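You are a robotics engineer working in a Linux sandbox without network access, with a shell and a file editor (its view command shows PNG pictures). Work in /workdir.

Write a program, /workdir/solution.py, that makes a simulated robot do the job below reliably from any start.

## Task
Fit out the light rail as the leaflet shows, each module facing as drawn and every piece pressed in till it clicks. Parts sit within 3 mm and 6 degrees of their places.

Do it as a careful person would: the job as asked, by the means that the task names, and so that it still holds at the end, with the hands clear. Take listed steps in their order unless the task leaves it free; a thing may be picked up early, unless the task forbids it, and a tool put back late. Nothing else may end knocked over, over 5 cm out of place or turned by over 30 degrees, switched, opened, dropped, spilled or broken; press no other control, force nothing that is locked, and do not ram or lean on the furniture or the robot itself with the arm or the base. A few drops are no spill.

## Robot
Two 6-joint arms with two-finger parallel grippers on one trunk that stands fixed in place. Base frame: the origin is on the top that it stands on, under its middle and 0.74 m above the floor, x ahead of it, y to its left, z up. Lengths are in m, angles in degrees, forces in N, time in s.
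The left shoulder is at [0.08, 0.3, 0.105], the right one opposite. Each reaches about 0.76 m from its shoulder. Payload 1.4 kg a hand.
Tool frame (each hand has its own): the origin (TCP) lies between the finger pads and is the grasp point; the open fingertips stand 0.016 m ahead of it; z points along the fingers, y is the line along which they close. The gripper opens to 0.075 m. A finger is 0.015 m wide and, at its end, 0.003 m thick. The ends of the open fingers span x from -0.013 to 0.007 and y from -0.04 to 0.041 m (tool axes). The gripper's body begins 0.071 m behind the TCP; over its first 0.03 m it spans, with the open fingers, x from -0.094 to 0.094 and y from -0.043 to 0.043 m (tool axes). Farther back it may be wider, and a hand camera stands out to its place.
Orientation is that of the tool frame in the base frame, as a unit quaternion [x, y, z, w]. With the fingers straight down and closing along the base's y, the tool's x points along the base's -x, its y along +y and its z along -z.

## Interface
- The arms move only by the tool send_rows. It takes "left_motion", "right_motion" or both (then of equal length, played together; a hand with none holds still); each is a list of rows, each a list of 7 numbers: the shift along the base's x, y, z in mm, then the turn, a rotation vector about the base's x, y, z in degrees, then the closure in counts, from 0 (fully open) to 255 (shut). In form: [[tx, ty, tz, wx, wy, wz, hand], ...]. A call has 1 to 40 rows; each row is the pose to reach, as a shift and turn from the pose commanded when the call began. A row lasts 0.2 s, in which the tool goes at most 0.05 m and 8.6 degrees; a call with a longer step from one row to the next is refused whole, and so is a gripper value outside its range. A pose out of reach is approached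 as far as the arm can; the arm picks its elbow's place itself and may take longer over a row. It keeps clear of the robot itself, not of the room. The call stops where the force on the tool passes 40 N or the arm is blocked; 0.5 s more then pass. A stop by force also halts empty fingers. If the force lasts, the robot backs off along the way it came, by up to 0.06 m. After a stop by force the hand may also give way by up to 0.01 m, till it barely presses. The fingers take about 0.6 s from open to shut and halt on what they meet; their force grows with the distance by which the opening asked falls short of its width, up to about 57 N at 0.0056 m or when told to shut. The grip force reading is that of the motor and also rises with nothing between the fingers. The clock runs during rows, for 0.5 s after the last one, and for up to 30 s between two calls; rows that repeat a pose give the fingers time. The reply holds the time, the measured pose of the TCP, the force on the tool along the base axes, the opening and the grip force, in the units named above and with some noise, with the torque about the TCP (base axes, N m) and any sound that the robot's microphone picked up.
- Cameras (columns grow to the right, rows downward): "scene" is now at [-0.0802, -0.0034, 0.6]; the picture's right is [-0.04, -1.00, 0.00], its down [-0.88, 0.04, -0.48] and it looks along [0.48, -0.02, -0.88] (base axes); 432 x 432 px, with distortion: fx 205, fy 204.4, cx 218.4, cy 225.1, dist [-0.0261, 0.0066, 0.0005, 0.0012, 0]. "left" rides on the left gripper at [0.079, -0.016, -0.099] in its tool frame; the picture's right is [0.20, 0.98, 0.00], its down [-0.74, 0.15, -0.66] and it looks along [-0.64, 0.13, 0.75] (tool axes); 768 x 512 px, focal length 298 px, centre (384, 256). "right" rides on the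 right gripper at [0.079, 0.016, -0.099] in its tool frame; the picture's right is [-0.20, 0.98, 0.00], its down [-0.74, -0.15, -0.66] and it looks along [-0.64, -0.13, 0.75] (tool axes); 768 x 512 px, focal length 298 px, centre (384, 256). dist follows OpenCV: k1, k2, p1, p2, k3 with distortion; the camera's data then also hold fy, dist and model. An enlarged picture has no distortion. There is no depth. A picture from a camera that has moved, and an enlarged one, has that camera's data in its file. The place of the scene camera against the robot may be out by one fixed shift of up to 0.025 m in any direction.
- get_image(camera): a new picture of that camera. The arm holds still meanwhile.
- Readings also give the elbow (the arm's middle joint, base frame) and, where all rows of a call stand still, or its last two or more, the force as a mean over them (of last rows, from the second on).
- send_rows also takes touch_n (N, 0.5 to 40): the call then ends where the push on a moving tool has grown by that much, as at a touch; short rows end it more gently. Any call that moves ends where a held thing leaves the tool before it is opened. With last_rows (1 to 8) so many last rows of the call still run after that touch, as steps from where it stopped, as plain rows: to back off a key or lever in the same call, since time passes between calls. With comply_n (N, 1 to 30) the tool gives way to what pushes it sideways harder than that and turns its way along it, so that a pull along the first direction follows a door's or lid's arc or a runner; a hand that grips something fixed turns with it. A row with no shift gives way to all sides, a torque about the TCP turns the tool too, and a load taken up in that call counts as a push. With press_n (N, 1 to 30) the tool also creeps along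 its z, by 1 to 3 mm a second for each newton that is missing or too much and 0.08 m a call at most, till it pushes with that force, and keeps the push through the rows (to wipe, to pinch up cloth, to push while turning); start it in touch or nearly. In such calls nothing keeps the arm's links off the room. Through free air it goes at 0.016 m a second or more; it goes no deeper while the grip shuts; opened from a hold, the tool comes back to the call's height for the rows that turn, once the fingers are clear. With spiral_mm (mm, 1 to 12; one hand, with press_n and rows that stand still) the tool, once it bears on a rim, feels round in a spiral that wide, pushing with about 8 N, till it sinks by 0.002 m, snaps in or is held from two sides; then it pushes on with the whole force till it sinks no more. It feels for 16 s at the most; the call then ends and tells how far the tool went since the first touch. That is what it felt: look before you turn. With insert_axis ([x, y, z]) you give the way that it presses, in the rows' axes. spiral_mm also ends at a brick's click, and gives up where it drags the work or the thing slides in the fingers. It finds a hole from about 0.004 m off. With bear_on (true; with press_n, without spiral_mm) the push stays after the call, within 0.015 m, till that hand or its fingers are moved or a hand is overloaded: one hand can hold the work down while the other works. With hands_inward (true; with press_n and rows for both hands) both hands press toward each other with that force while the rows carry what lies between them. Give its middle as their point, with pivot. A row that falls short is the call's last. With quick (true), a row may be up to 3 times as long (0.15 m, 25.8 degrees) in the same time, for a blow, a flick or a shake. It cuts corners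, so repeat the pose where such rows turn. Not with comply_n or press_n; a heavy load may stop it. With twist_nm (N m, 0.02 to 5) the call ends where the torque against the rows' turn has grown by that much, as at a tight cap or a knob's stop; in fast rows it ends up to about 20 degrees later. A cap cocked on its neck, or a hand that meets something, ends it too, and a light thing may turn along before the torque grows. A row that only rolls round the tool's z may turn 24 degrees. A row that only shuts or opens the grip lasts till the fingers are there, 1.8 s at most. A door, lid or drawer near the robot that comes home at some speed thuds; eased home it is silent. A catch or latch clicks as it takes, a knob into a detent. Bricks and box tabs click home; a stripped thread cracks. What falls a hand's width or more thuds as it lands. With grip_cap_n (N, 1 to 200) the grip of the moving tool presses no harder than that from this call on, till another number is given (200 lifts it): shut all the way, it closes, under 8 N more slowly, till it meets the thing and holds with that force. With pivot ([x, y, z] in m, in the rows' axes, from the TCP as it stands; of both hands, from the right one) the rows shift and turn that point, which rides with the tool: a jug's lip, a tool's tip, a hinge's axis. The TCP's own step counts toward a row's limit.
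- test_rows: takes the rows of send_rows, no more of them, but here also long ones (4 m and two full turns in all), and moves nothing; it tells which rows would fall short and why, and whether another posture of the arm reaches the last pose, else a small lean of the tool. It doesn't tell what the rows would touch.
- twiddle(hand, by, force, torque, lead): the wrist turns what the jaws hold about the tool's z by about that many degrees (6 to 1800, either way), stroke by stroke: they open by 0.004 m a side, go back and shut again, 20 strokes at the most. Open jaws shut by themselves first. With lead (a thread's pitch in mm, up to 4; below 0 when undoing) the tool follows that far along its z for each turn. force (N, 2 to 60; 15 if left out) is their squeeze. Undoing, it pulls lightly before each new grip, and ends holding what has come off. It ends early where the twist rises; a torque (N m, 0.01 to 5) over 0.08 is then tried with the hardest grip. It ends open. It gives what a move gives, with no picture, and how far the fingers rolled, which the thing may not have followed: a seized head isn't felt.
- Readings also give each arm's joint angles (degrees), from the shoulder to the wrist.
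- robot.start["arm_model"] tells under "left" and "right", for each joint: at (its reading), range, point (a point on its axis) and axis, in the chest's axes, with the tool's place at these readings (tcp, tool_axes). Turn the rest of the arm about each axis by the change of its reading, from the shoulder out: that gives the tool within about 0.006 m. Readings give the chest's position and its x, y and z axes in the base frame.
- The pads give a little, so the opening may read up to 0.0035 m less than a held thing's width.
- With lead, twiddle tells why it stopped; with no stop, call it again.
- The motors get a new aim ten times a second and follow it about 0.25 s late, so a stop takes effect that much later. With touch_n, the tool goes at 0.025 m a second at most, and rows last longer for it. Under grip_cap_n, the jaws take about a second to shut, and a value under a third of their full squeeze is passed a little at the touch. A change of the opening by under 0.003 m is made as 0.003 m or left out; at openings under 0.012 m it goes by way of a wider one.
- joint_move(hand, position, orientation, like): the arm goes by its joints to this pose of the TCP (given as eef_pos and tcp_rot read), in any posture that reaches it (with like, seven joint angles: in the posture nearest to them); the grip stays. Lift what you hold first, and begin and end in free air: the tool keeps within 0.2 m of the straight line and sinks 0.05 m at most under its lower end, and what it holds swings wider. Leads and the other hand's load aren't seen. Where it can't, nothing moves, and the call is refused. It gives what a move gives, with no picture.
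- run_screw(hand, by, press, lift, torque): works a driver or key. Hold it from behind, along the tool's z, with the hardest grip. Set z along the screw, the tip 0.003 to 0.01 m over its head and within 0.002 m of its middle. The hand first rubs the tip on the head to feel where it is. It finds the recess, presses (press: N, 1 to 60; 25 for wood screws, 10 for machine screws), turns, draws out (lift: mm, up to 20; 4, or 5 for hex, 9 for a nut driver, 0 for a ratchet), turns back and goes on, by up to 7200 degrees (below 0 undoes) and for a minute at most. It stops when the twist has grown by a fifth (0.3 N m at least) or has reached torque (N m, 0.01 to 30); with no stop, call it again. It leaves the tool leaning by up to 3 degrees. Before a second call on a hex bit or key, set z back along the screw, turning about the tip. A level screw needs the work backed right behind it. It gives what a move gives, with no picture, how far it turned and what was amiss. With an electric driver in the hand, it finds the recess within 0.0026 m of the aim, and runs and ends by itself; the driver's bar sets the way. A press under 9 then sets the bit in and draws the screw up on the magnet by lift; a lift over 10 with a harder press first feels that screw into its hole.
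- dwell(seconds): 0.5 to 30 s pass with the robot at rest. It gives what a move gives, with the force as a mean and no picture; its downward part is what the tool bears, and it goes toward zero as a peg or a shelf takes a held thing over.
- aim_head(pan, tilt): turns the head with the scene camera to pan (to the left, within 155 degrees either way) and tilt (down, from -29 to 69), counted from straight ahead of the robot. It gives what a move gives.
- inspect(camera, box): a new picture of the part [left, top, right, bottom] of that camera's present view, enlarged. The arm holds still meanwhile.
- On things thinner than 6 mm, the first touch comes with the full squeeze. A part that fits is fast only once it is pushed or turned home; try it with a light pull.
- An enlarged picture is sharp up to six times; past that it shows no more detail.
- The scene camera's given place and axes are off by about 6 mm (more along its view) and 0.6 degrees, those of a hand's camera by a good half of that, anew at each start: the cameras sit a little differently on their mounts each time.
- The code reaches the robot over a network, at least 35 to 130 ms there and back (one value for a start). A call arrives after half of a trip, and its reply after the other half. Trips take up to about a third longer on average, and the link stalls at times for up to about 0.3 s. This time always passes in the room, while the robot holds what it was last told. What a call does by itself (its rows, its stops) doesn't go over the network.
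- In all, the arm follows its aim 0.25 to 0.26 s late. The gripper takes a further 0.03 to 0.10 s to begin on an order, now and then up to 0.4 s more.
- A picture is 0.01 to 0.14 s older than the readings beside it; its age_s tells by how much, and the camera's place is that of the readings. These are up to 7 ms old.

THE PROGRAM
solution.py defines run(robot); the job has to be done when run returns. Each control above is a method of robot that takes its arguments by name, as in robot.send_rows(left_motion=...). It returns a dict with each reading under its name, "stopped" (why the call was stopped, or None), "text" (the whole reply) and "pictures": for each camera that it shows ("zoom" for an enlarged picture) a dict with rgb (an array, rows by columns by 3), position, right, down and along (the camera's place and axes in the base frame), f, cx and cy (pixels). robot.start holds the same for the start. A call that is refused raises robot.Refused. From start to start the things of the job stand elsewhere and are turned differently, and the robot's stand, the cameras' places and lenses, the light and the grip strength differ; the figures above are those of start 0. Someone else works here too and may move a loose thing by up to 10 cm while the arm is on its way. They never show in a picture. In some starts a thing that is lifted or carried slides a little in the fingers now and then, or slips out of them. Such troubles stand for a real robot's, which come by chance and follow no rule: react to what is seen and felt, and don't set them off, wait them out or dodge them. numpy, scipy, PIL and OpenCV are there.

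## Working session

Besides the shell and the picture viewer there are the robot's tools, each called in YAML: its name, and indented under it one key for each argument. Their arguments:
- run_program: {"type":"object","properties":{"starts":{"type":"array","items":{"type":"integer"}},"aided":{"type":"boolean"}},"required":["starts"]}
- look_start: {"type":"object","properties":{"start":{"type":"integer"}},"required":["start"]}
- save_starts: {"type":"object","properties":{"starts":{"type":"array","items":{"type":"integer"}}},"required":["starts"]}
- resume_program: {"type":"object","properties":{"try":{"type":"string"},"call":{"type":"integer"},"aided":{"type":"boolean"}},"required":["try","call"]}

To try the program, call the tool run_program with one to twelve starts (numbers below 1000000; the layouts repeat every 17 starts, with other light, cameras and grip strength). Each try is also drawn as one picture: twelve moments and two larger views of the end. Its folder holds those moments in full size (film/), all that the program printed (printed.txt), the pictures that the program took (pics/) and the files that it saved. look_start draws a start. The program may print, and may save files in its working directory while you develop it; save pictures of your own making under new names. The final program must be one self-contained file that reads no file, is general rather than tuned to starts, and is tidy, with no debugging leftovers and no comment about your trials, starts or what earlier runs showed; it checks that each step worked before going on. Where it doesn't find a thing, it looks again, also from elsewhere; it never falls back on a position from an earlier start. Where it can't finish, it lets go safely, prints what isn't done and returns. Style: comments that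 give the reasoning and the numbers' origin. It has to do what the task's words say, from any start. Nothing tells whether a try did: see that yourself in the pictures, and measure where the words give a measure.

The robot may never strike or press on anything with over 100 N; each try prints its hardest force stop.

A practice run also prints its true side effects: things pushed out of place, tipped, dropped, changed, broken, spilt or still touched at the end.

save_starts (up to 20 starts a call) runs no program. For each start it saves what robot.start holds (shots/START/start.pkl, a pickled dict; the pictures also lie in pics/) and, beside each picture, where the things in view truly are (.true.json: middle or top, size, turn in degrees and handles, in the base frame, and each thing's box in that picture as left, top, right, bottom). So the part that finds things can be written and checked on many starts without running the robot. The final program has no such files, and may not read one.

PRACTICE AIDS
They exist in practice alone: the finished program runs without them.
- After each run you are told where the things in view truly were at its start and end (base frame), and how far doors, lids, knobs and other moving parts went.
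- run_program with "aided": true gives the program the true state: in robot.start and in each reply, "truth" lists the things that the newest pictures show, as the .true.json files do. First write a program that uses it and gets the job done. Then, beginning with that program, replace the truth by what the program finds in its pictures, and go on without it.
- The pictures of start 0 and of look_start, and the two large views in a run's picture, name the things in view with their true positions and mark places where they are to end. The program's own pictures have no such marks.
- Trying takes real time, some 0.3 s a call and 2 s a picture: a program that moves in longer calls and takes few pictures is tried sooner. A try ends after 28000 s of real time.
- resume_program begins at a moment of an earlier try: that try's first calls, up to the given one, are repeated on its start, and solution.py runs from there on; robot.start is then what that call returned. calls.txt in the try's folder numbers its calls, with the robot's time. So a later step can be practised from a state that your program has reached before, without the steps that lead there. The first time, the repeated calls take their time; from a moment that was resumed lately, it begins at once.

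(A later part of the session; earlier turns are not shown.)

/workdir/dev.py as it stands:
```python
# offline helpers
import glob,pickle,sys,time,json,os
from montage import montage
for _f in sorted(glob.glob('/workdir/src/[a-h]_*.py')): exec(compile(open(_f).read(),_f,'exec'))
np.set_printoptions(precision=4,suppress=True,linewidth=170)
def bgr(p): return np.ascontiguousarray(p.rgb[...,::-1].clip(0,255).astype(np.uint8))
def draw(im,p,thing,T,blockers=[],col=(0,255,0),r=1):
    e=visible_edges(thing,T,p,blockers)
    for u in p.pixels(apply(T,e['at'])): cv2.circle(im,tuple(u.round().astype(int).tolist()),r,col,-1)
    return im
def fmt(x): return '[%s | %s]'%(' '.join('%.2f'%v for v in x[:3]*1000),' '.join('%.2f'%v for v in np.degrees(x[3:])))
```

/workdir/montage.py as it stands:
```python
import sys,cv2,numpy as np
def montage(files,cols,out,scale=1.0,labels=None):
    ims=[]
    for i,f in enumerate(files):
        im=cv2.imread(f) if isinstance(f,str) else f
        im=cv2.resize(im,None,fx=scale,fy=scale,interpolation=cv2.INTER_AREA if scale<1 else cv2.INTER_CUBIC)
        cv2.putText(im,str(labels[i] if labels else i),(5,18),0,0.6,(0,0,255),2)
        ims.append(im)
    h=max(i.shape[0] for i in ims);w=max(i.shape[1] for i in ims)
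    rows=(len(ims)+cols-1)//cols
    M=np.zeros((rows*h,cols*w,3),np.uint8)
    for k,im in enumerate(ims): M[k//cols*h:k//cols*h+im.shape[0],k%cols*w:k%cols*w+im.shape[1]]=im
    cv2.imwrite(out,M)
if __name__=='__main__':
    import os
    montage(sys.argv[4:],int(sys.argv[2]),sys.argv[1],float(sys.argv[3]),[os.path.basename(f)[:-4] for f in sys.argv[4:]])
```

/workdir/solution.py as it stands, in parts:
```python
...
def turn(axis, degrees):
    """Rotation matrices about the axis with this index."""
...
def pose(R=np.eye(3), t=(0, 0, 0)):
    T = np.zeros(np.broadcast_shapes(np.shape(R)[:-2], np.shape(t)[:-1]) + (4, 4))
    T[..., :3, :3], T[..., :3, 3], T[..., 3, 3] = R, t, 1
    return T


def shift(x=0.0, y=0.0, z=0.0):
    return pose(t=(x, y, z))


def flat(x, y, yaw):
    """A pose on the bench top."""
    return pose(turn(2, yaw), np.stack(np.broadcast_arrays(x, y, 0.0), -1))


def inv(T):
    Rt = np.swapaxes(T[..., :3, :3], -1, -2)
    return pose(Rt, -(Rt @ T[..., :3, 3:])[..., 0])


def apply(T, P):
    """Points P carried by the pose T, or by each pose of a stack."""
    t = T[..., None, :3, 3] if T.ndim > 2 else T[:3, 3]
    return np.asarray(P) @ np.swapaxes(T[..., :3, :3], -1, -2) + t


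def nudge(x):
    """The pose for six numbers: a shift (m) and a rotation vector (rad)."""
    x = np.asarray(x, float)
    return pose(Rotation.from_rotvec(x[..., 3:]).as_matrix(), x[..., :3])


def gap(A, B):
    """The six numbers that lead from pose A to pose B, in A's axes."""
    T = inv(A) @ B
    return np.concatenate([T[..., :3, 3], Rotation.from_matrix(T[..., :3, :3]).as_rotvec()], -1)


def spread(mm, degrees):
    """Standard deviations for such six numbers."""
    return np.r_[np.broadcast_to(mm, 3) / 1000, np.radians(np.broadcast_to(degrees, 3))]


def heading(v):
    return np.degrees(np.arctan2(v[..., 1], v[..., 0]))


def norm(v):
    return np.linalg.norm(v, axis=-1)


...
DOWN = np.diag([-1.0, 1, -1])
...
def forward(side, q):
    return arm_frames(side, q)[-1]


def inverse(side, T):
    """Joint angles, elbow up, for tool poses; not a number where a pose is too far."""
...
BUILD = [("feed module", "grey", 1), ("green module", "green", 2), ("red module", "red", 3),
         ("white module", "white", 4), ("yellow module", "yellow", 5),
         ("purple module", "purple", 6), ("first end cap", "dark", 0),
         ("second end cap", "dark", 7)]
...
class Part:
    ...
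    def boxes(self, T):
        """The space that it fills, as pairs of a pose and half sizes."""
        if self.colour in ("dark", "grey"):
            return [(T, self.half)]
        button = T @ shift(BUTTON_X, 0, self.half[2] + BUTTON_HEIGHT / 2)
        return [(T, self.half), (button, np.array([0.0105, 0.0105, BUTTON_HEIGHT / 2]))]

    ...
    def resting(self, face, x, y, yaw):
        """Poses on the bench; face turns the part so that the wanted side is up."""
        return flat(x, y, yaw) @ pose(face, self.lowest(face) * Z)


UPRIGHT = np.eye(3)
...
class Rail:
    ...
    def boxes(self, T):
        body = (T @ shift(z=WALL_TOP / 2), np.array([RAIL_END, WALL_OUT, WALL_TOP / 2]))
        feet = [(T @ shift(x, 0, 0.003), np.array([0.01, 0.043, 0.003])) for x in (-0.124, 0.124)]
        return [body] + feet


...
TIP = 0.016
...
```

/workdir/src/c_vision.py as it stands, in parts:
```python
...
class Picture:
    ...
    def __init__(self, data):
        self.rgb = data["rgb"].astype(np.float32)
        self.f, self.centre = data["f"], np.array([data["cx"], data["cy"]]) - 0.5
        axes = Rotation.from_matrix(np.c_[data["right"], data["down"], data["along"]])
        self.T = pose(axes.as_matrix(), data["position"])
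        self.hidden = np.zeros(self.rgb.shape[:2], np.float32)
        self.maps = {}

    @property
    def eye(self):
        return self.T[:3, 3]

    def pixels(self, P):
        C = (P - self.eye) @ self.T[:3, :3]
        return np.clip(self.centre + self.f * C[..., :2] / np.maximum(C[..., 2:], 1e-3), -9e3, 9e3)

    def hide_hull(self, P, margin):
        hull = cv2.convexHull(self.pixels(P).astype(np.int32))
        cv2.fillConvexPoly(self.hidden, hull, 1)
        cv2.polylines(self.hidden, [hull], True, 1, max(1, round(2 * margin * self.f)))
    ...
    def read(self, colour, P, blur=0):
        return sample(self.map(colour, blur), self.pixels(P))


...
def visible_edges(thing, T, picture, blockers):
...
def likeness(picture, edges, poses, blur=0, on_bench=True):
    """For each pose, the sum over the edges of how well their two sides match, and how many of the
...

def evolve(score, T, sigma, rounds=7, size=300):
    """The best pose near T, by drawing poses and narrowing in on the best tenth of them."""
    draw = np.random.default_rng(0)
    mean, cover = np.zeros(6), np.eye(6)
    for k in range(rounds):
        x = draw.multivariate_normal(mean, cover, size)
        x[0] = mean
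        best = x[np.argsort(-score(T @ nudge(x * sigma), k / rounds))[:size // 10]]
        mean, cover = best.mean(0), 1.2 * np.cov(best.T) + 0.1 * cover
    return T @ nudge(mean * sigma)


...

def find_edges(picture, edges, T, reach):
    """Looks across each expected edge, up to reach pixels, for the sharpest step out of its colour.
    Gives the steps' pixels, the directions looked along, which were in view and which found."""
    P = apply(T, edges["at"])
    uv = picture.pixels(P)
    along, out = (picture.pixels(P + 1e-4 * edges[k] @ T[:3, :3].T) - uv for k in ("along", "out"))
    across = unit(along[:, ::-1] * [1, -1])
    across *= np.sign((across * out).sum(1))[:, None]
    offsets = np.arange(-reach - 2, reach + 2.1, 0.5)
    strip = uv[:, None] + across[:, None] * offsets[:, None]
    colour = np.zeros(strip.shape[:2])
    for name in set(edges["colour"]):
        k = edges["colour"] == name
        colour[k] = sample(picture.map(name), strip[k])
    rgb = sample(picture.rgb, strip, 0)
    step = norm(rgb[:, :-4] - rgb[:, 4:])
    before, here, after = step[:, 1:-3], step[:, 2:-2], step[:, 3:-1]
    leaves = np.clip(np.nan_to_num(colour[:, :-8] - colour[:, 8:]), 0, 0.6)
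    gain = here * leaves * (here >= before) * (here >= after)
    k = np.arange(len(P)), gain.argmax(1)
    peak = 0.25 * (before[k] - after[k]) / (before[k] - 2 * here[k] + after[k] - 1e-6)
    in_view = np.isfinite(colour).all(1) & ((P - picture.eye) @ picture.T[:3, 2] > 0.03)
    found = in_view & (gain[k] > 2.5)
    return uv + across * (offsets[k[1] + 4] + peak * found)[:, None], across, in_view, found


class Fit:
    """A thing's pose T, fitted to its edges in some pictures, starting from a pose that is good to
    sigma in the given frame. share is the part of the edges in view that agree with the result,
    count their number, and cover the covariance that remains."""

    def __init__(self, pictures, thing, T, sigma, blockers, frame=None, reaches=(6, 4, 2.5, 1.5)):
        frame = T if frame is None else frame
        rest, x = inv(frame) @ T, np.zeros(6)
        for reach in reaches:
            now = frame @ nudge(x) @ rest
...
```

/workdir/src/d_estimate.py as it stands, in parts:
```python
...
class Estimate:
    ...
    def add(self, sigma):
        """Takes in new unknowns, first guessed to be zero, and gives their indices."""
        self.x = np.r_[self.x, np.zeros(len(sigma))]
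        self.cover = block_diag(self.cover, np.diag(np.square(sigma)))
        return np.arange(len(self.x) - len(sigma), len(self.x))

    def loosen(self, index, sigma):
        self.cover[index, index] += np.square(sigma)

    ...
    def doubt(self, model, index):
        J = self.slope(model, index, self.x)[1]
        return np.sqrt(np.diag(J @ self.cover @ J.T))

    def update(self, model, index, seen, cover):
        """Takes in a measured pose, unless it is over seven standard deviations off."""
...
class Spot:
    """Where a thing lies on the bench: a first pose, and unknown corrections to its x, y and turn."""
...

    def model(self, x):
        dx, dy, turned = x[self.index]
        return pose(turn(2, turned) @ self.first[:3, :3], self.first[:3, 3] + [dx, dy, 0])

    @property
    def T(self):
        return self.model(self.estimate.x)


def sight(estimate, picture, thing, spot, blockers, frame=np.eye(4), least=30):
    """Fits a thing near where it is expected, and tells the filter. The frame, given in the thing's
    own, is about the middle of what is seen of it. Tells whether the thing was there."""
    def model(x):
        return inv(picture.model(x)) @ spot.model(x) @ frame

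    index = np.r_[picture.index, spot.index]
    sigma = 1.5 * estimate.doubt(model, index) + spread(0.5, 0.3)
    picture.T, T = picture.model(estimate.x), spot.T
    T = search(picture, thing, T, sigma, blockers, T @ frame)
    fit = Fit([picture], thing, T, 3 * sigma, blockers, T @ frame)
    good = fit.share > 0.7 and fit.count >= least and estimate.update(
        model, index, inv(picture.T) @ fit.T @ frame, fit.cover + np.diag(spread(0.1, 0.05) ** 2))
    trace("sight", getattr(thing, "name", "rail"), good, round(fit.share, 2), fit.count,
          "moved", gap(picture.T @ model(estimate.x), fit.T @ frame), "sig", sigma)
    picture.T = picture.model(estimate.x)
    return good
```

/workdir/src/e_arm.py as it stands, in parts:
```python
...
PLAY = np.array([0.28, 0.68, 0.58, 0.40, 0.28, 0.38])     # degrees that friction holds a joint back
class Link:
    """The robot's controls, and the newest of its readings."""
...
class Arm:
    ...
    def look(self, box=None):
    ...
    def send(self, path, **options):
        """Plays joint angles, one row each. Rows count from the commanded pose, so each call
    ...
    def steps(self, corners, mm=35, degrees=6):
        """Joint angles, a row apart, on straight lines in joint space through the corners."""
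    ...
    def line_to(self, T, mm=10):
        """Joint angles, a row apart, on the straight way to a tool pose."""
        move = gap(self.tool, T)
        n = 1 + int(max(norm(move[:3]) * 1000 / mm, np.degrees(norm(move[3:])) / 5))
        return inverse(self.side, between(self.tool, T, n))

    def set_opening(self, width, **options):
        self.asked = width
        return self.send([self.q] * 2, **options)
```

View /workdir/v/r10a.png

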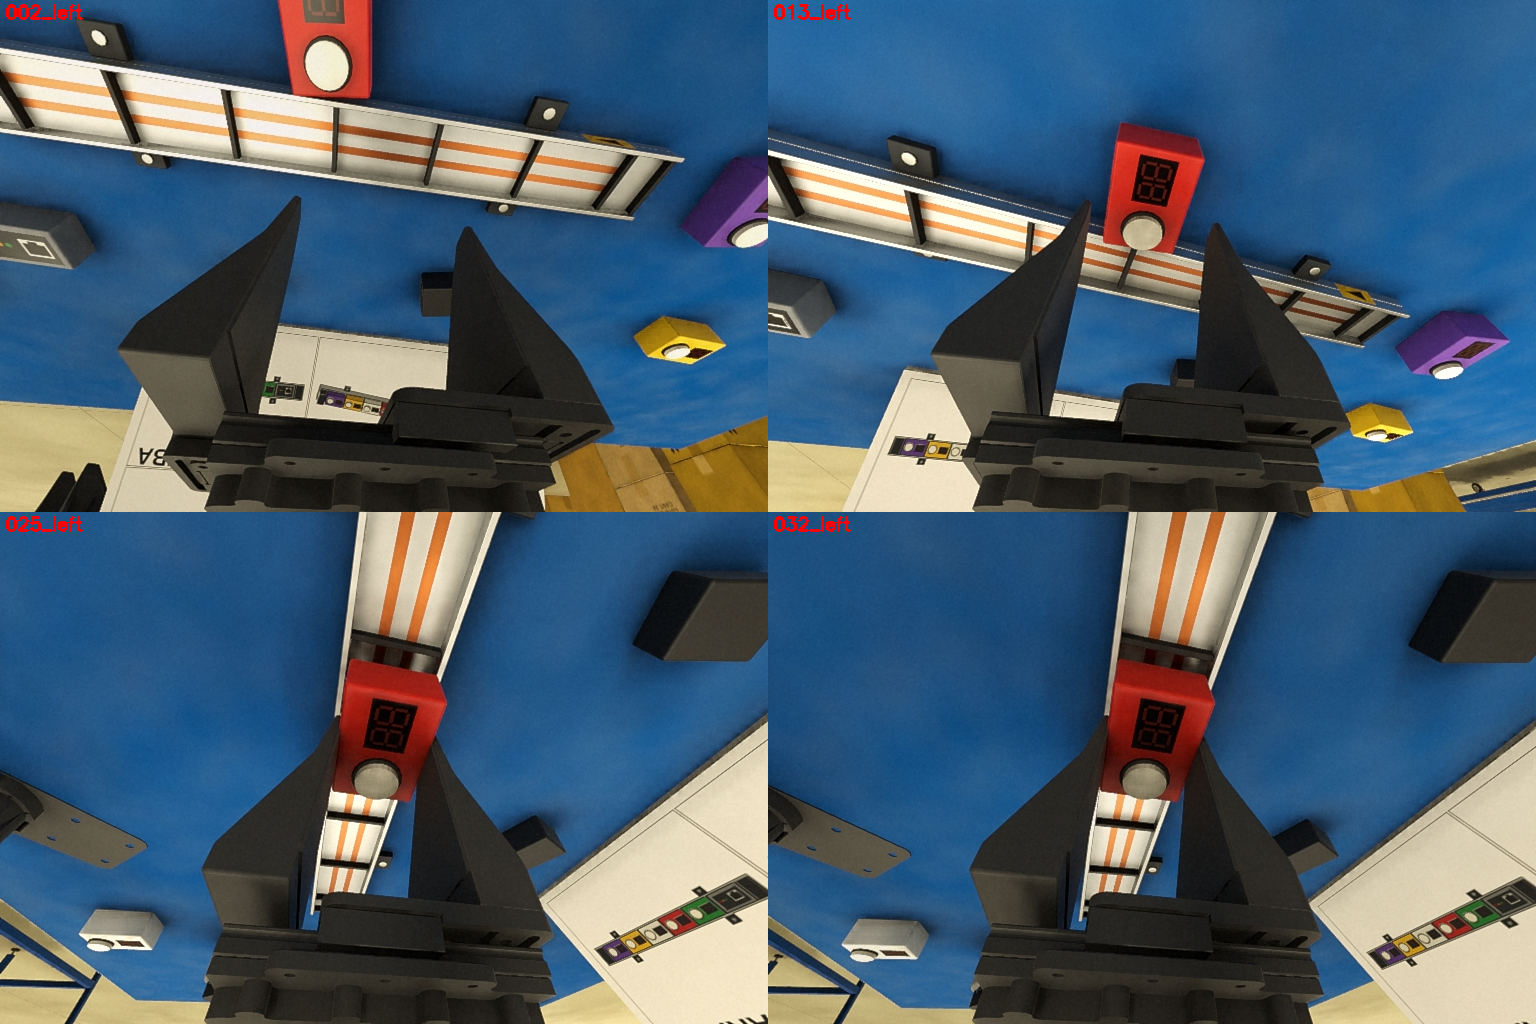

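```bash
cd /workdir && python - <<'EOF'
p='/workdir/src/c_vision.py';s=open(p).read()
a=s.index("def evolve(");b=s.index("def find_edges(")
s=s[:a]+'''def evolve(score, T, sigma, basin):
    """The best pose near T. A match shows only within its basin, so poses are first strewn densely
    enough to hit it, and the best of them bred. Then a cloud narrows in on the very best."""
    draw = np.random.default_rng(0)

    def ranked(x, progress):
        return x[np.argsort(np.sum((x / sigma) ** 2, 1) - score(T @ nudge(x), progress))]

    mean, cells = np.zeros(6), np.prod(np.maximum(1.5 * sigma / basin, 1))
    if cells > 8:
        x = sigma * draw.normal(size=(int(np.clip(10 * cells, 400, 8000)), 6))
        for width in (0.8, 0.6, 0.4):
            x = np.repeat(ranked(x, 0)[:40], 12, 0)
            x += width * np.minimum(sigma, basin) * draw.normal(size=x.shape)
        mean = ranked(x, 0)[0]
    cover = np.diag(np.minimum(sigma, basin) ** 2)
    for progress in (0, 0.2, 0.4, 0.6, 0.8):
        x = mean + draw.normal(size=(200, 6)) @ np.linalg.cholesky(cover).T
        x[0] = mean
        best = ranked(x, progress)[:20]
        mean, cover = best.mean(0), 1.2 * np.cov(best.T) + 0.1 * cover
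    return T @ nudge(mean)


def search(picture, thing, T, sigma, blockers, frame=None, on_bench=True):
    """Coarse fit by colours. The uncertainty sigma is that of the given frame, else of T."""
    frame = T if frame is None else frame
    edges, rest = visible_edges(thing, T, picture, blockers), inv(frame) @ T
    if not len(edges["at"]):
        return T
    size = np.median(norm(apply(rest, edges["at"])))
    widest = min(sigma[:3].max() / 2, 0.002) * picture.f / norm(frame[:3, 3] - picture.eye)

    def score(frames, progress):
        blur = round(widest * (1 - progress) ** 2)
        return np.concatenate([likeness(picture, edges, some @ rest, blur, on_bench)[0]
                               for some in np.array_split(frames, 1 + len(frames) // 1000)])

    return evolve(score, frame, sigma, spread(3, np.degrees(0.003 / size))) @ rest


'''+s[b:]
open(p,'w').write(s)

p='/workdir/src/d_estimate.py';s=open(p).read()
a=s.index("def sight(")
s=s[:a]+'''class Hold:
    """Where a part is in a hand. The flat pads centre and square it; between them it may lie
    anyhow, and slide."""

    def __init__(self, arm, in_tool):
        self.arm, self.estimate = arm, arm.estimate
        side = np.sign(in_tool[1, 1]) if abs(in_tool[1, 1]) > 0.7 else 0
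        across = np.argmax(abs(in_tool[1, :3]))
        way = in_tool[:3, across] * np.sign(in_tool[1, across])
        square = nudge(np.r_[0, 0, 0, np.cross(way, Y)])[:3, :3]
        self.middle, self.turned = in_tool[:3, 3] * [1, 0, 1], square @ in_tool[:3, :3]
        self.own = self.estimate.add(spread([3, 0.25, 3], [0.4, 3, 0.4]))
        self.index = np.r_[self.own, arm.joint_errors]

    def in_tool(self, x=None):
        x = self.estimate.x if x is None else x
        return pose(t=self.middle) @ nudge(x[self.own]) @ pose(self.turned)

    def model(self, x):
        return self.arm.model(x) @ self.in_tool(x)

    @property
    def T(self):
        return self.model(self.estimate.x)

    def may_have_slid(self, mm, degrees):
        self.estimate.loosen(self.own, spread([mm, 0.02, mm], [0.1, degrees, 0.1]))


def sight(estimate, picture, thing, place, blockers, frame=np.eye(4), least=30):
    """Fits a thing near where it is expected, and tells the filter. The frame, given in the thing's
    own, is about the middle of what is seen of it. Tells whether the thing was there."""
    def model(x):
        return inv(picture.model(x)) @ place.model(x) @ frame

    index = np.unique(np.r_[picture.index, place.index])
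    sigma = 1.3 * estimate.doubt(model, index) + spread(0.4, 0.2)
    picture.T, T = picture.model(estimate.x), place.T
    T = search(picture, thing, T, sigma, blockers, T @ frame, isinstance(place, Spot))
    fit = Fit([picture], thing, T, 3 * sigma, blockers, T @ frame)
    moved = gap(place.T @ frame, fit.T @ frame)
    good = fit.share > 0.7 and fit.count >= least and estimate.update(
        model, index, inv(picture.T) @ fit.T @ frame, fit.cover + np.diag(spread(0.1, 0.05) ** 2))
    trace("sight", getattr(thing, "name", "rail"), good, round(fit.share, 2), fit.count, "moved", moved,
          "left", gap(picture.T @ model(estimate.x), fit.T @ frame), "sig", sigma)
    picture.T = picture.model(estimate.x)
    return good
'''
s=s.replace("        side = np.sign(in_tool[1, 1]) if abs(in_tool[1, 1]) > 0.7 else 0\n","")
open(p,'w').write(s)

p='/workdir/src/e_arm.py';s=open(p).read()
s=s.replace('''    @property
    def tool(self):
        return forward(self.side, self.q)
''','''    def model(self, x):
        return forward(self.side, inverse(self.side, self.read_pose) + x[self.joint_errors])

    @property
    def tool(self):
        return forward(self.side, self.q)
''')
open(p,'w').write(s)
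EOF
cat > exp_common.py <<'EOF'
import pickle, time, atexit
np.set_printoptions(precision=2,suppress=True,linewidth=200)
def fmt(x): return '[%s | %s]'%(' '.join('%.2f'%v for v in x[:3]*1000),' '.join('%.2f'%v for v in np.degrees(x[3:])))
def trace(*a):
    print(*[fmt(x) if isinstance(x,np.ndarray) and x.shape==(6,) and abs(x).max()<0.8 else x for x in a])
class Recorder:
    """dev only: records all replies for offline replay"""
    def __init__(s,robot):
        s.robot=robot;s.start=robot.start;s.Refused=robot.Refused;s.n=0
        s.f=None if getattr(robot,'fake',0) else open('replay.pkl','wb');s.put('start',{},robot.start)
    def put(s,name,args,reply):
        if not s.f: return
        r=dict(reply)
        if isinstance(r.get('pictures'),dict):
            r['pictures']={k:{**v,'rgb':cv2.imencode('.png',v['rgb'],[cv2.IMWRITE_PNG_COMPRESSION,1])[1]} for k,v in r['pictures'].items()}
        pickle.dump((name,args,r),s.f);s.f.flush()
    def __getattr__(s,name):
        def f(**a):
            try: r=getattr(s.robot,name)(**a)
            except s.Refused as e:
                s.put(name,a,{'refused':str(e)});raise
            s.n+=1;s.put(name,a,r);return r
        return f
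EOF
cat >> dev.py <<'EOF'

def load_replay(d):
    out=[]
    with open(d+'/replay.pkl','rb') as f:
        while True:
            try: out.append(pickle.load(f))
            except Exception: break
    return out
def decoded(r):
    r=dict(r)
    if isinstance(r.get('pictures'),dict): r['pictures']={k:{**v,'rgb':cv2.imdecode(v['rgb'],1)} for k,v in r['pictures'].items()}
    return r
class Diverged(BaseException): pass
class Fake:
    fake=1
    class Refused(Exception): pass
    def __init__(s,d,stop=None): s.log=load_replay(d);s.start=decoded(s.log[0][2]);s.k=0;s.stop=stop
    def __getattr__(s,name):
        def f(**a):
            s.k+=1
            if s.k>=len(s.log) or s.log[s.k][0]!=name or s.k==s.stop: raise Diverged('call %d %s'%(s.k,name))
            if 'refused' in s.log[s.k][2]: raise s.Refused(s.log[s.k][2]['refused'])
            return decoded(s.log[s.k][2])
        return f
EOF
cat > exp.py <<'EOF'
def short(r,side):
    t=r['text'].split('\n')
    return [l for l in t if not l.startswith(('left','right','chest','head','clock'))], 'F',r[side+'_ft_force'],'w',r[side+'_gripper_width'],'g',r[side+'_grasp_force']
def run(robot):
    robot=Recorder(robot)
    link=Link(robot);est=Estimate();arm=Arm(link,est,'left')
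    parts=[Part(*b) for b in BUILD];rail=Rail(parts);red=parts[2]
    rail.spot=Spot(est,flat(.312,.187,-135),12,2)
    red.spot=Spot(est,red.resting(UPRIGHT,.264,.224,-38),10,5)
    def goto(T): 
        r=arm.send(arm.steps([inverse('left',T)]))
        if r['stopped']: print(r['stopped'])
    def see_rail(p):
        c=apply(inv(rail.spot.T),arm.tool[:3,3]); return sight(est,p,rail,rail.spot,red.boxes(red.spot.T),shift(np.clip(c[0],-.17,.17)))
    for x,yaw,z,tilt in ((-.03,90,.1,0),(.05,180,.12,15),(-.03,180,.08,0)):
        T=rail.spot.T@shift(x,0,z)@pose(turn(2,yaw)@turn(1,tilt)@DOWN)
        goto(T);p=arm.look();see_rail(p);sight(est,p,red,red.spot,rail.boxes(rail.spot.T))
        print(est.x[arm.joint_errors],fmt(est.x[arm.mount_errors]),rail.spot.T[:2,3]*1000,heading(rail.spot.T[:3,0]),red.spot.T[:2,3]*1000)
    seat=lambda: rail.spot.T@red.seat()
    G=pose(DOWN,(0,0,.013-.012+TIP))
    goto(shift(z=.05)@red.spot.T@G)
    arm.set_opening(.056)
    p=arm.look();see_rail(p);sight(est,p,red,red.spot,rail.boxes(rail.spot.T))
    arm.send(arm.line_to(shift(z=.02)@red.spot.T@G));print('miss',fmt(gap(shift(z=.02)@red.spot.T@G,arm.tool)))
    arm.send(arm.line_to(red.spot.T@G));print('miss',fmt(gap(red.spot.T@G,arm.tool)))
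    r=arm.set_opening(0);print(*short(r,'left'))
    hold=Hold(arm,inv(arm.tool)@red.spot.T)
    r=arm.send(arm.line_to(shift(z=.05)@arm.tool));print(*short(r,'left'))
    sight(est,arm.look(),red,hold,[]);print('held',fmt(gap(inv(G),hold.in_tool())))
    def see():
        p=arm.look();hold.may_have_slid(1,1.5);sight(est,p,red,hold,[])
        sight(est,p,rail,rail.spot,red.boxes(hold.T),red.seat())
        print('off',fmt(gap(seat(),hold.T)),'held',fmt(gap(inv(G),hold.in_tool())))
    goto(shift(z=.03)@seat()@inv(hold.in_tool()))
    def dithered(T,amps=(1.5,-1.35,1.2,-1.1,1.0,-.95,.9)):
        q=inverse('left',T)
        path=list(arm.line_to(T))+[q+a*PLAY for a in amps for _ in range(2)]+[q,q]
        return arm.send(path)
    see();dithered(shift(z=.014)@seat()@inv(hold.in_tool()))
    for k in range(3):
        see();dithered(shift(z=.012)@seat()@inv(hold.in_tool()))
    see()
    for k in range(6):
        r=arm.send(arm.line_to(shift(z=-.008)@arm.tool,3));print(*short(r,'left'))
        see()
    print(est.x[arm.joint_errors],fmt(est.x[arm.mount_errors]))
EOF
cat src/[a-e]_*.py exp_common.py exp.py > solution.py; python -c "import solution"
```

```text
(no output)
```

run_program:
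  starts: [12]
  aided: true

```text
start 12: the program ran to its end; ended at 50 s after 36 calls; force stops 0; side effects: put red is still touched; picture: runs/011_start12/film.png
truly, at the start (base frame, m): feed module middle [0.221, -0.057, 0.013], turned -138.0 degrees; green light module middle [0.17, -0.197, 0.016], turned -19.0 degrees; red light module middle [0.264, 0.224, 0.016], turned -38.0 degrees; white light module middle [-0.059, 0.134, 0.016], turned 137.0 degrees; yellow light module middle [0.681, 0.337, 0.016], turned -141.0 degrees; purple light module middle [0.51, 0.389, 0.016], turned -35.0 degrees; end cap middle [0.471, 0.166, 0.011], turned 56.0 degrees; end cap middle [0.358, 0.04, 0.011], turned 105.0 degrees; light rail leaflet middle [0.557, -0.009, 0.133], turned -138.0 degrees
truly, at the end (base frame, m): feed module middle [0.221, -0.057, 0.013], turned -138.0 degrees; green light module middle [0.17, -0.197, 0.016], turned -19.0 degrees; red light module middle [0.331, 0.209, 0.032], turned -135.0 degrees; white light module middle [-0.059, 0.134, 0.016], turned 137.0 degrees; purple light module middle [0.51, 0.389, 0.016], turned -35.0 degrees; end cap middle [0.471, 0.166, 0.011], turned 56.0 degrees; end cap middle [0.358, 0.04, 0.011], turned 105.0 degrees; light rail leaflet middle [0.557, -0.009, 0.133], turned -138.0 degrees
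0 0.18 | 0.19 0.04 0.06] left [-0.01 0.01 0.03 | 0.15 0.00 0.05] sig [1.73 0.50 1.75 | 0.55 2.20 0.45]
sight rail True 0.93 143 moved [1.15 0.03 -0.51 | 0.05 0.22 0.01] left [0.29 0.02 -0.11 | 0.12 0.23 0.07] sig [0.97 1.08 1.05 | 0.48 0.34 0.34]
off [-2.04 1.76 8.82 | 0.59 0.15 0.32] held [-0.09 -0.06 0.10 | -0.53 1.06 -0.18]
[] F [-0.2, 0.2, 8.3] w 0.0392 g 51.3
sight red module True 0.89 96 moved [-0.00 0.00 0.02 | 0.18 -0.02 0.02] left [-0.00 0.00 0.01 | 0.15 -0.01 0.02] sig [1.73 0.50 1.75 | 0.54 2.20 0.44]
sight rail True 0.92 142 moved [0.00 -0.03 -0.33 | 0.16 0.19 0.07] left [0.08 -0.00 -0.11 | 0.18 0.14 0.04] sig [0.84 0.88 0.92 | 0.46 0.33 0.31]
off [-2.25 1.78 8.84 | 0.64 0.10 0.29] held [-0.10 -0.06 0.15 | -0.50 1.04 -0.18]
[] F [-3.0, 0.2, 14.5] w 0.0392 g 51.0
sight red module True 0.88 95 moved [-0.02 -0.00 0.03 | 0.13 0.02 0.00] left [-0.01 -0.00 0.01 | 0.11 -0.00 0.01] sig [1.73 0.50 1.75 | 0.54 2.20 0.44]
sight rail True 0.91 127 moved [-0.16 -0.02 -0.32 | 0.27 0.22 0.25] left [0.11 0.00 -0.13 | 0.25 0.19 0.11] sig [0.90 0.99 0.98 | 0.46 0.33 0.32]
off [-2.13 1.78 8.70 | 1.05 0.54 0.25] held [-0.14 -0.06 0.28 | -0.47 1.05 -0.18]
[] F [-3.4, 2.7, 19.9] w 0.0392 g 50.8
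sight red module True 0.88 95 moved [0.00 0.01 0.04 | 0.17 -0.16 0.03] left [-0.00 0.01 0.01 | 0.14 -0.01 0.03] sig [1.73 0.49 1.75 | 0.54 2.20 0.44]
sight rail True 0.91 124 moved [0.30 0.33 -0.42 | 0.07 0.14 0.03] left [0.20 0.06 -0.22 | 0.05 0.12 0.04] sig [0.91 1.00 0.99 | 0.46 0.33 0.33]
off [-1.91 1.74 8.31 | 1.62 0.54 0.16] held [-0.16 -0.06 0.44 | -0.44 0.89 -0.18]
[] F [-6.0, 0.8, 23.2] w 0.0392 g 50.5
sight red module True 0.89 96 moved [0.10 0.04 -0.03 | 0.24 -0.24 0.07] left [0.01 0.04 -0.01 | 0.20 -0.01 0.06] sig [1.73 0.49 1.75 | 0.53 2.20 0.44]
sight rail True 0.91 120 moved [-0.25 -0.64 -2.32 | -0.19 -0.07 0.01] left [0.13 0.11 -0.90 | 0.05 -0.07 -0.04] sig [0.89 0.95 0.96 | 0.45 0.33 0.32]
off [-1.92 1.81 7.42 | 1.89 0.33 0.12] held [-0.10 -0.06 0.69 | -0.41 0.67 -0.17]
[] F [-6.9, 1.2, 29.7] w 0.0392 g 50.8
sight red module True 0.89 95 moved [0.06 0.09 -0.04 | 0.43 -0.14 0.15] left [0.02 0.08 -0.02 | 0.37 -0.01 0.13] sig [1.72 0.49 1.75 | 0.53 2.20 0.44]
sight rail True 0.91 117 moved [0.41 -1.33 -2.50 | -0.49 -0.21 -0.02] left [0.25 0.07 -0.84 | -0.13 -0.11 -0.04] sig [0.88 0.93 0.94 | 0.45 0.33 0.31]
off [-1.72 1.73 7.25 | 2.20 0.34 0.10] held [-0.07 -0.05 0.83 | -0.36 0.54 -0.15]
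[ 0.33 -0.29  0.04 -1.25 -0.99 -5.25] [0.67 3.36 0.42 | -0.06 -0.14 -0.14]
```

```bash
cd /workdir && cat runs/011_start12/printed.txt | cut -c1-210
```

```text
sight rail True 0.98 453 moved [2.58 -11.57 2.48 | -1.02 0.44 4.02] left [0.00 -0.00 0.00 | -0.00 0.00 0.00] sig [21.66 23.75 8.20 | 3.27 2.92 5.00]
sight red module True 0.98 83 moved [-0.54 0.31 0.46 | 0.22 0.03 1.18] left [-0.04 0.08 0.36 | 0.20 -0.04 -0.01] sig [14.27 14.94 0.78 | 0.30 0.51 7.05]
[-0.16  0.18  0.05 -1.03 -0.8  -2.75] [0.03 -0.12 0.35 | -0.01 -0.03 0.01] [307.74 188.52] -133.91902034045253 [264.06 224.35]
sight rail True 1.0 361 moved [1.48 -0.25 0.89 | -1.59 -0.48 0.29] left [0.00 -0.11 0.09 | -0.79 -0.05 0.02] sig [5.63 6.08 2.39 | 1.09 0.85 0.63]
sight red module True 0.9 76 moved [0.04 -0.65 0.97 | -0.20 0.68 -0.10] left [0.06 -0.50 0.96 | -0.21 0.65 -0.09] sig [0.69 0.74 0.98 | 0.40 0.67 0.69]
[-0.26 -0.06  0.15 -1.4  -0.51 -3.58] [0.41 1.35 1.75 | 0.10 -0.24 -0.19] [310.3  188.56] -134.49561235591526 [266.88 224.81]
sight rail True 1.0 302 moved [-1.37 2.80 -0.54 | -0.39 0.10 -0.01] left [-0.12 -0.09 -0.20 | -0.49 0.04 -0.01] sig [1.97 3.52 1.60 | 0.73 0.49 0.47]
sight red module True 0.88 118 moved [0.24 0.20 -0.54 | -0.08 0.01 -0.34] left [0.05 0.00 -0.12 | -0.15 0.07 -0.13] sig [0.64 0.78 0.96 | 0.36 0.51 0.63]
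[-0.06 -0.22  0.54 -1.46 -0.61 -5.07] [0.31 3.12 1.39 | 0.04 -0.21 -0.14] [311.15 190.65] -135.7967638936513 [268.63 227.82]
sight rail True 0.98 343 moved [1.43 0.47 -0.07 | 0.19 0.15 -0.43] left [0.03 0.03 -0.01 | 0.10 0.02 -0.00] sig [3.04 3.56 2.38 | 0.78 0.63 0.63]
sight red module True 0.94 128 moved [-0.15 0.03 -0.01 | 0.29 0.68 0.02] left [-0.08 0.04 -0.06 | 0.28 0.62 0.04] sig [0.64 0.69 0.69 | 0.29 0.42 0.48]
miss [-0.26 0.97 -3.06 | -0.31 -0.70 -0.02]
miss [-0.15 0.57 -0.07 | -0.10 -0.17 -0.03]
[] F [-0.7, 1.0, 2.7] w 0.0392 g 51.2
[] F [0.0, 0.0, -2.4] w 0.0392 g 50.7
sight red module True 0.9 97 moved [0.01 -0.20 -0.42 | -0.47 0.69 -0.19] left [-0.03 -0.09 0.04 | -0.35 0.01 -0.13] sig [4.39 1.40 4.89 | 0.76 4.11 0.84]
held [0.20 -0.01 -0.16 | -0.10 0.70 -0.05]
sight red module True 0.94 101 moved [-0.02 -0.09 0.04 | -0.21 0.01 -0.10] left [-0.02 -0.06 0.02 | -0.16 0.01 -0.07] sig [1.73 0.60 1.76 | 0.68 2.20 0.54]
sight rail True 0.99 176 moved [-0.32 0.89 0.63 | 0.03 0.22 0.00] left [-0.02 0.01 0.10 | -0.10 0.04 0.01] sig [2.61 3.07 2.44 | 0.80 0.68 0.64]
off [0.95 -3.90 32.11 | -0.55 -0.94 0.17] held [0.25 -0.03 -0.15 | -0.11 0.65 -0.08]
sight red module True 0.9 97 moved [-0.21 -0.08 0.14 | -0.19 0.37 0.01] left [-0.03 -0.05 0.04 | -0.14 0.04 -0.01] sig [1.73 0.55 1.75 | 0.63 2.20 0.48]
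sight rail True 0.96 153 moved [-0.83 -0.54 0.26 | -0.29 0.04 0.35] left [-0.07 0.03 0.11 | -0.24 0.00 0.05] sig [1.27 1.48 1.46 | 0.58 0.45 0.41]
off [0.77 3.01 13.39 | 0.08 0.10 -0.78] held [0.05 -0.04 -0.07 | -0.14 0.98 -0.07]
sight red module True 0.82 89 moved [-0.09 -0.05 0.12 | 0.09 0.06 0.07] left [-0.04 -0.04 0.06 | 0.07 0.02 0.05] sig [1.73 0.53 1.75 | 0.60 2.20 0.46]
sight rail True 0.97 155 moved [0.39 0.37 0.08 | -0.13 0.02 -0.12] left [0.07 0.05 0.00 | -0.14 0.02 -0.03] sig [0.89 0.95 1.02 | 0.52 0.37 0.32]
off [0.08 1.15 13.48 | 0.18 0.10 0.10] held [-0.01 -0.04 0.01 | -0.12 1.03 -0.06]
sight red module True 0.89 93 moved [-0.17 -0.44 0.19 | -1.71 0.22 -0.37] left [-0.09 -0.34 0.09 | -1.28 0.10 -0.30] sig [1.73 0.52 1.75 | 0.59 2.20 0.46]
sight rail True 0.96 151 moved [-0.20 -0.07 0.13 | -0.20 -0.02 0.06] left [-0.07 0.02 0.09 | -0.18 -0.01 0.02] sig [0.85 0.92 0.95 | 0.49 0.35 0.31]
off [-0.16 0.32 12.12 | -0.25 0.11 -0.12] held [-0.08 -0.06 0.11 | -0.53 1.15 -0.10]
sight red module True 0.9 97 moved [0.16 -0.04 -0.21 | -0.31 -0.14 -0.29] left [0.01 -0.04 -0.01 | -0.26 -0.02 -0.20] sig [1.73 0.51 1.76 | 0.56 2.20 0.46]
sight rail True 0.96 149 moved [0.52 0.01 -0.16 | -0.14 -0.00 -0.14] left [0.11 0.01 -0.04 | -0.09 0.02 -0.04] sig [0.87 0.94 0.95 | 0.48 0.34 0.32]
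off [-0.27 -0.19 10.97 | -0.05 -0.06 0.24] held [0.06 -0.06 -0.09 | -0.57 1.03 -0.19]
[] F [-0.4, -0.6, 2.6] w 0.0392 g 51.2
sight red module True 0.89 96 moved [-0.14 0.00 0.18 | 0.19 0.04 0.06] left [-0.01 0.01 0.03 | 0.15 0.00 0.05] sig [1.73 0.50 1.75 | 0.55 2.20 0.45]
sight rail True 0.93 143 moved [1.15 0.03 -0.51 | 0.05 0.22 0.01] left [0.29 0.02 -0.11 | 0.12 0.23 0.07] sig [0.97 1.08 1.05 | 0.48 0.34 0.34]
off [-2.04 1.76 8.82 | 0.59 0.15 0.32] held [-0.09 -0.06 0.10 | -0.53 1.06 -0.18]
[] F [-0.2, 0.2, 8.3] w 0.0392 g 51.3
sight red module True 0.89 96 moved [-0.00 0.00 0.02 | 0.18 -0.02 0.02] left [-0.00 0.00 0.01 | 0.15 -0.01 0.02] sig [1.73 0.50 1.75 | 0.54 2.20 0.44]
sight rail True 0.92 142 moved [0.00 -0.03 -0.33 | 0.16 0.19 0.07] left [0.08 -0.00 -0.11 | 0.18 0.14 0.04] sig [0.84 0.88 0.92 | 0.46 0.33 0.31]
off [-2.25 1.78 8.84 | 0.64 0.10 0.29] held [-0.10 -0.06 0.15 | -0.50 1.04 -0.18]
[] F [-3.0, 0.2, 14.5] w 0.0392 g 51.0
sight red module True 0.88 95 moved [-0.02 -0.00 0.03 | 0.13 0.02 0.00] left [-0.01 -0.00 0.01 | 0.11 -0.00 0.01] sig [1.73 0.50 1.75 | 0.54 2.20 0.44]
sight rail True 0.91 127 moved [-0.16 -0.02 -0.32 | 0.27 0.22 0.25] left [0.11 0.00 -0.13 | 0.25 0.19 0.11] sig [0.90 0.99 0.98 | 0.46 0.33 0.32]
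off [-2.13 1.78 8.70 | 1.05 0.54 0.25] held [-0.14 -0.06 0.28 | -0.47 1.05 -0.18]
[] F [-3.4, 2.7, 19.9] w 0.0392 g 50.8
sight red module True 0.88 95 moved [0.00 0.01 0.04 | 0.17 -0.16 0.03] left [-0.00 0.01 0.01 | 0.14 -0.01 0.03] sig [1.73 0.49 1.75 | 0.54 2.20 0.44]
sight rail True 0.91 124 moved [0.30 0.33 -0.42 | 0.07 0.14 0.03] left [0.20 0.06 -0.22 | 0.05 0.12 0.04] sig [0.91 1.00 0.99 | 0.46 0.33 0.33]
off [-1.91 1.74 8.31 | 1.62 0.54 0.16] held [-0.16 -0.06 0.44 | -0.44 0.89 -0.18]
[] F [-6.0, 0.8, 23.2] w 0.0392 g 50.5
sight red module True 0.89 96 moved [0.10 0.04 -0.03 | 0.24 -0.24 0.07] left [0.01 0.04 -0.01 | 0.20 -0.01 0.06] sig [1.73 0.49 1.75 | 0.53 2.20 0.44]
sight rail True 0.91 120 moved [-0.25 -0.64 -2.32 | -0.19 -0.07 0.01] left [0.13 0.11 -0.90 | 0.05 -0.07 -0.04] sig [0.89 0.95 0.96 | 0.45 0.33 0.32]
off [-1.92 1.81 7.42 | 1.89 0.33 0.12] held [-0.10 -0.06 0.69 | -0.41 0.67 -0.17]
[] F [-6.9, 1.2, 29.7] w 0.0392 g 50.8
sight red module True 0.89 95 moved [0.06 0.09 -0.04 | 0.43 -0.14 0.15] left [0.02 0.08 -0.02 | 0.37 -0.01 0.13] sig [1.72 0.49 1.75 | 0.53 2.20 0.44]
sight rail True 0.91 117 moved [0.41 -1.33 -2.50 | -0.49 -0.21 -0.02] left [0.25 0.07 -0.84 | -0.13 -0.11 -0.04] sig [0.88 0.93 0.94 | 0.45 0.33 0.31]
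off [-1.72 1.73 7.25 | 2.20 0.34 0.10] held [-0.07 -0.05 0.83 | -0.36 0.54 -0.15]
[ 0.33 -0.29  0.04 -1.25 -0.99 -5.25] [0.67 3.36 0.42 | -0.06 -0.14 -0.14]
```

```bash
cd /workdir && cat runs/011_start12/calls.txt | tr '\n' ';'; ls runs/011_start12; python - <<'EOF'
exec(open('/workdir/dev.py').read())
L=load_replay('runs/011_start12')
for k,(n,a,r) in enumerate(L):
    if k>=16:
        T=pose(Rotation.from_quat(r['left_tcp_rot']).as_matrix(),r['left_eef_pos'])
        print(k,n,r['clock'],np.array(r['left_eef_pos'])*1000,inverse('left',T).round(2),r['left_ft_force'])
print(L[25][2]['text'])
EOF
```

```text
1 2.4 s send_rows;2 2.4 s get_image;3 7.1 s send_rows;4 7.1 s get_image;5 8.7 s send_rows;6 8.8 s get_image;7 12.9 s send_rows;8 14.1 s send_rows;9 14.2 s get_image;10 15.5 s send_rows;11 16.6 s send_rows;12 17.8 s send_rows;13 19.6 s send_rows;14 19.6 s get_image;15 23.9 s send_rows;16 23.9 s get_image;17 28.4 s send_rows;18 28.4 s get_image;19 32.6 s send_rows;20 32.6 s get_image;21 36.8 s send_rows;22 36.8 s get_image;23 41.0 s send_rows;24 41.0 s get_image;25 42.4 s send_rows;26 42.5 s get_image;27 43.8 s send_rows;28 43.9 s get_image;29 45.2 s send_rows;30 45.3 s get_image;31 46.6 s send_rows;32 46.7 s get_image;33 48.0 s send_rows;34 48.1 s get_image;35 49.5 s send_rows;36 49.5 s get_image;calls.txt
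film
film.png
pics
printed.txt
solution.pyTraceback (most recent call last):
  File "<stdin>", line 2, in <module>
  File "<string>", line 15, in load_replay
FileNotFoundError: [Errno 2] No such file or directory: 'runs/011_start12/replay.pkl'
```

```bash
cd /workdir && find / -name "replay.pkl" 2>/dev/null; ls -la runs/007_start12 runs/011_start12; cat runs/011_start12/pics/002_left.json; df -h /workdir | tail -1
```

```text
runs/007_start12:
total 28592
drwxr-xr-x  4 agent agent     4096 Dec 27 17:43 .
drwxr-xr-x 12 agent agent     4096 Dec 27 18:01 ..
-rw-r--r--  1 agent agent      675 Jan  1  1970 calls.txt
drwxr-xr-x  2 agent agent     4096 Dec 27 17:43 film
-rw-r--r--  1 agent agent   914394 Jan  1  1970 film.png
-rw-r--r--  1 agent agent 28326198 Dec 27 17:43 log.pkl
drwxr-xr-x  2 agent agent     4096 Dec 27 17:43 pics
-rw-r--r--  1 agent agent       66 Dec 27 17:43 printed.txt
-rw-r--r--  1 agent agent     4156 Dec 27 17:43 solution.py

runs/011_start12:
total 988
drwxr-xr-x  4 agent agent   4096 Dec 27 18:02 .
drwxr-xr-x 12 agent agent   4096 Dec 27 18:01 ..
-rw-r--r--  1 agent agent    705 Jan  1  1970 calls.txt
drwxr-xr-x  2 agent agent   4096 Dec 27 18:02 film
-rw-r--r--  1 agent agent 934527 Jan  1  1970 film.png
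drwxr-xr-x  2 agent agent   4096 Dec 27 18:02 pics
-rw-r--r--  1 agent agent   6455 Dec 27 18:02 printed.txt
-rw-r--r--  1 agent agent  41258 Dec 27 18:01 solution.py
{"position": [0.2656, 0.2518, 0.1987], "right": [0.5406, 0.8413, -0.0062], "down": [0.6431, -0.4085, 0.6477], "along": [0.5424, -0.3542, -0.7618], "f": 298.4, "cx": 384.0, "cy": 256.0, "age_s": 0.031}/dev/vda        252G  1.6G   80G   2% /
```

```bash
cd /workdir && sed -i "s/s.f=None if getattr(robot,'fake',0) else/s.f=None if type(robot).__name__=='Fake' else/" exp_common.py && cat > solution.py <<'EOF'
import os,time
def run(robot):
    print(os.getcwd(),os.listdir('.'),os.path.exists('/workdir/runs/011_start12/calls.txt'),os.cpu_count())
    print(list(robot.start['pictures']), 'arm_model' in robot.start, robot.start['clock'])
EOF
```

```text
(no output)
```

resume_program:
  try: "011_start12"
  call: 24
  aided: true

```text
start 12: the program ran to its end; ended at 41 s after 0 calls; force stops 0; side effects: put red is still touched; picture: runs/012_start12/film.png
truly, at the start (base frame, m): feed module middle [0.221, -0.057, 0.013], turned -138.0 degrees; green light module middle [0.17, -0.197, 0.016], turned -19.0 degrees; red light module middle [0.264, 0.224, 0.016], turned -38.0 degrees; white light module middle [-0.059, 0.134, 0.016], turned 137.0 degrees; yellow light module middle [0.681, 0.337, 0.016], turned -141.0 degrees; purple light module middle [0.51, 0.389, 0.016], turned -35.0 degrees; end cap middle [0.471, 0.166, 0.011], turned 56.0 degrees; end cap middle [0.358, 0.04, 0.011], turned 105.0 degrees; light rail leaflet middle [0.557, -0.009, 0.133], turned -138.0 degrees
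truly, at the end (base frame, m): feed module middle [0.221, -0.057, 0.013], turned -138.0 degrees; green light module middle [0.17, -0.197, 0.016], turned -19.0 degrees; red light module middle [0.33, 0.21, 0.035], turned -135.0 degrees; white light module middle [-0.059, 0.134, 0.016], turned 137.0 degrees; purple light module middle [0.51, 0.389, 0.016], turned -35.0 degrees; end cap middle [0.471, 0.166, 0.011], turned 56.0 degrees; end cap middle [0.358, 0.04, 0.011], turned 105.0 degrees; light rail leaflet middle [0.557, -0.009, 0.133], turned -138.0 degrees
/workdir/runs/012_start12 ['.link', 'solution.py', 'printed.txt', 'pics'] True 2
['left'] True 41.0
```

```bash
cd /workdir && python - <<'EOF'
p='/workdir/src/d_estimate.py';s=open(p).read()
s=s.replace('''    trace("sight"''','''    trace(2, "sight"''');open(p,'w').write(s)
p='/workdir/exp_common.py';s=open(p).read()
s=s.replace('''def trace(*a):
''','''LEVEL=1
def trace(level,*a):
    if level>LEVEL: return
''')
open(p,'w').write(s)
EOF
cat > exp_head.py <<'EOF'
def short(r,side='left'):
    t=r['text'].split('\n')
    return [l for l in t if not l.startswith(('left','right','chest','head','clock'))], 'F',r[side+'_ft_force'],'w',r[side+'_gripper_width']
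def run(robot):
    robot=Recorder(robot)
    link=Link(robot);est=Estimate();arm=Arm(link,est,'left');arm.asked=0
    est.x[arm.joint_errors]=[-0.06,-0.22,0.3,-1.46,-0.8,-5.1];est.x[arm.mount_errors]=np.r_[.0005,.0032,.0008,np.radians([0,-.18,-.14])]
    est.cover*=.05
    parts=[Part(*b) for b in BUILD];rail=Rail(parts);red=parts[2]
    G=pose(DOWN,(0,0,.013-.012+TIP))
    hold=Hold(arm,inv(G))
    rail.spot=Spot(est,flat(.3115,.1905,-135.6),3,1)
    seat=lambda: rail.spot.T@red.seat()
    def see(tag=''):
        p=arm.look();hold.may_have_slid(1,1.5);est.loosen(arm.joint_errors,.1);a=sight(est,p,red,hold,[])
        b=sight(est,p,rail,rail.spot,red.boxes(hold.T),red.seat())
        off=gap(seat(),hold.T)
        print(tag,a,b,'off',fmt(off),'held',fmt(gap(inv(G),hold.in_tool())));return off
    def dithered(T,amps=(1.5,-1.35,1.2,-1.1,1.0,-.95,.9)):
        q=inverse('left',T)
        path=list(arm.line_to(T))+[q+a*PLAY for a in amps for _ in range(2)]+[q,q]
        return arm.send(path)
    def at(x=0,y=0,z=0,rx=0,ry=0): return seat()@shift(x/1e3,y/1e3,z/1e3)@pose(turn(0,rx)@turn(1,ry))@inv(hold.in_tool())
    see('start');see('start')
EOF
cat > exp.py <<'EOF'
    # dither while descending
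    for z in (7,3):
        q0=arm.q;q1=inverse('left',at(z=z));sg=np.where(q1>q0,1,-1);n=8
        path=[q0+(q1-q0)*(k+1)/n+sg*PLAY*(-1)**(k+1)*1.05 for k in range(n) for _ in range(2)]+[q1]*2
        r=arm.send(path);print(*short(r));see('z%d'%z)
    for k in range(5):
        r=arm.send(arm.line_to(shift(z=-.007)@arm.tool,3));print(*short(r))
        see()
EOF
cat src/[a-e]_*.py exp_common.py exp_head.py exp.py > solution.py; python -c "import solution"
```

```text
(no output)
```

resume_program:
  try: "011_start12"
  call: 24
  aided: true

```text
start 12: the program ran to its end; ended at 58 s after 16 calls; force stops 0; side effects: put red is still touched; picture: runs/013_start12/film.png
truly, at the start (base frame, m): feed module middle [0.221, -0.057, 0.013], turned -138.0 degrees; green light module middle [0.17, -0.197, 0.016], turned -19.0 degrees; red light module middle [0.264, 0.224, 0.016], turned -38.0 degrees; white light module middle [-0.059, 0.134, 0.016], turned 137.0 degrees; yellow light module middle [0.681, 0.337, 0.016], turned -141.0 degrees; purple light module middle [0.51, 0.389, 0.016], turned -35.0 degrees; end cap middle [0.471, 0.166, 0.011], turned 56.0 degrees; end cap middle [0.358, 0.04, 0.011], turned 105.0 degrees; light rail leaflet middle [0.557, -0.009, 0.133], turned -138.0 degrees
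truly, at the end (base frame, m): feed module middle [0.221, -0.057, 0.013], turned -138.0 degrees; green light module middle [0.17, -0.197, 0.016], turned -19.0 degrees; red light module middle [0.33, 0.21, 0.024], turned -134.0 degrees; white light module middle [-0.059, 0.134, 0.016], turned 137.0 degrees; purple light module middle [0.51, 0.389, 0.016], turned -35.0 degrees; end cap middle [0.471, 0.166, 0.011], turned 56.0 degrees; end cap middle [0.358, 0.04, 0.011], turned 105.0 degrees; light rail leaflet middle [0.557, -0.009, 0.133], turned -138.0 degrees
start True True off [-0.42 -0.00 11.15 | 0.44 -0.15 0.36] held [1.87 -0.12 -0.18 | -0.20 0.87 -0.06]
start True True off [-0.40 -0.07 11.05 | 0.34 -0.12 0.29] held [1.86 -0.13 -0.19 | -0.35 0.91 -0.13]
[] F [-1.1, 1.2, 0.6] w 0.0392
z7 True True off [-2.06 -0.20 9.07 | -0.20 0.09 -0.34] held [1.69 -0.16 0.09 | -0.84 1.00 -0.18]
[] F [1.5, 1.1, 2.9] w 0.0392
z3 True True off [-1.55 -0.27 7.08 | -0.06 0.36 0.50] held [1.80 -0.16 -0.13 | -0.92 1.03 -0.21]
[] F [-0.1, 0.0, 6.6] w 0.0392
 True True off [-1.35 -0.27 6.27 | -0.05 0.27 0.43] held [1.84 -0.16 -0.14 | -0.96 0.93 -0.23]
[] F [-1.1, -1.3, 11.1] w 0.0392
 True True off [-0.53 -0.25 3.71 | 0.11 0.63 0.35] held [1.99 -0.16 -0.31 | -0.98 0.80 -0.22]
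[] F [-2.2, -2.2, 16.2] w 0.0392
 True True off [-0.48 -0.26 3.50 | 0.26 0.95 0.36] held [1.94 -0.16 -0.25 | -0.98 0.79 -0.21]
[] F [-3.7, -1.8, 20.3] w 0.0392
 True True off [-0.23 -0.24 3.21 | 0.46 1.69 0.43] held [1.91 -0.17 -0.21 | -0.98 0.85 -0.21]
['heard: snap'] F [-4.7, -1.4, 24.0] w 0.0392
 True True off [-0.33 -0.22 -0.02 | 0.38 0.91 0.45] held [2.08 -0.17 -0.21 | -1.02 -0.01 -0.16]
```

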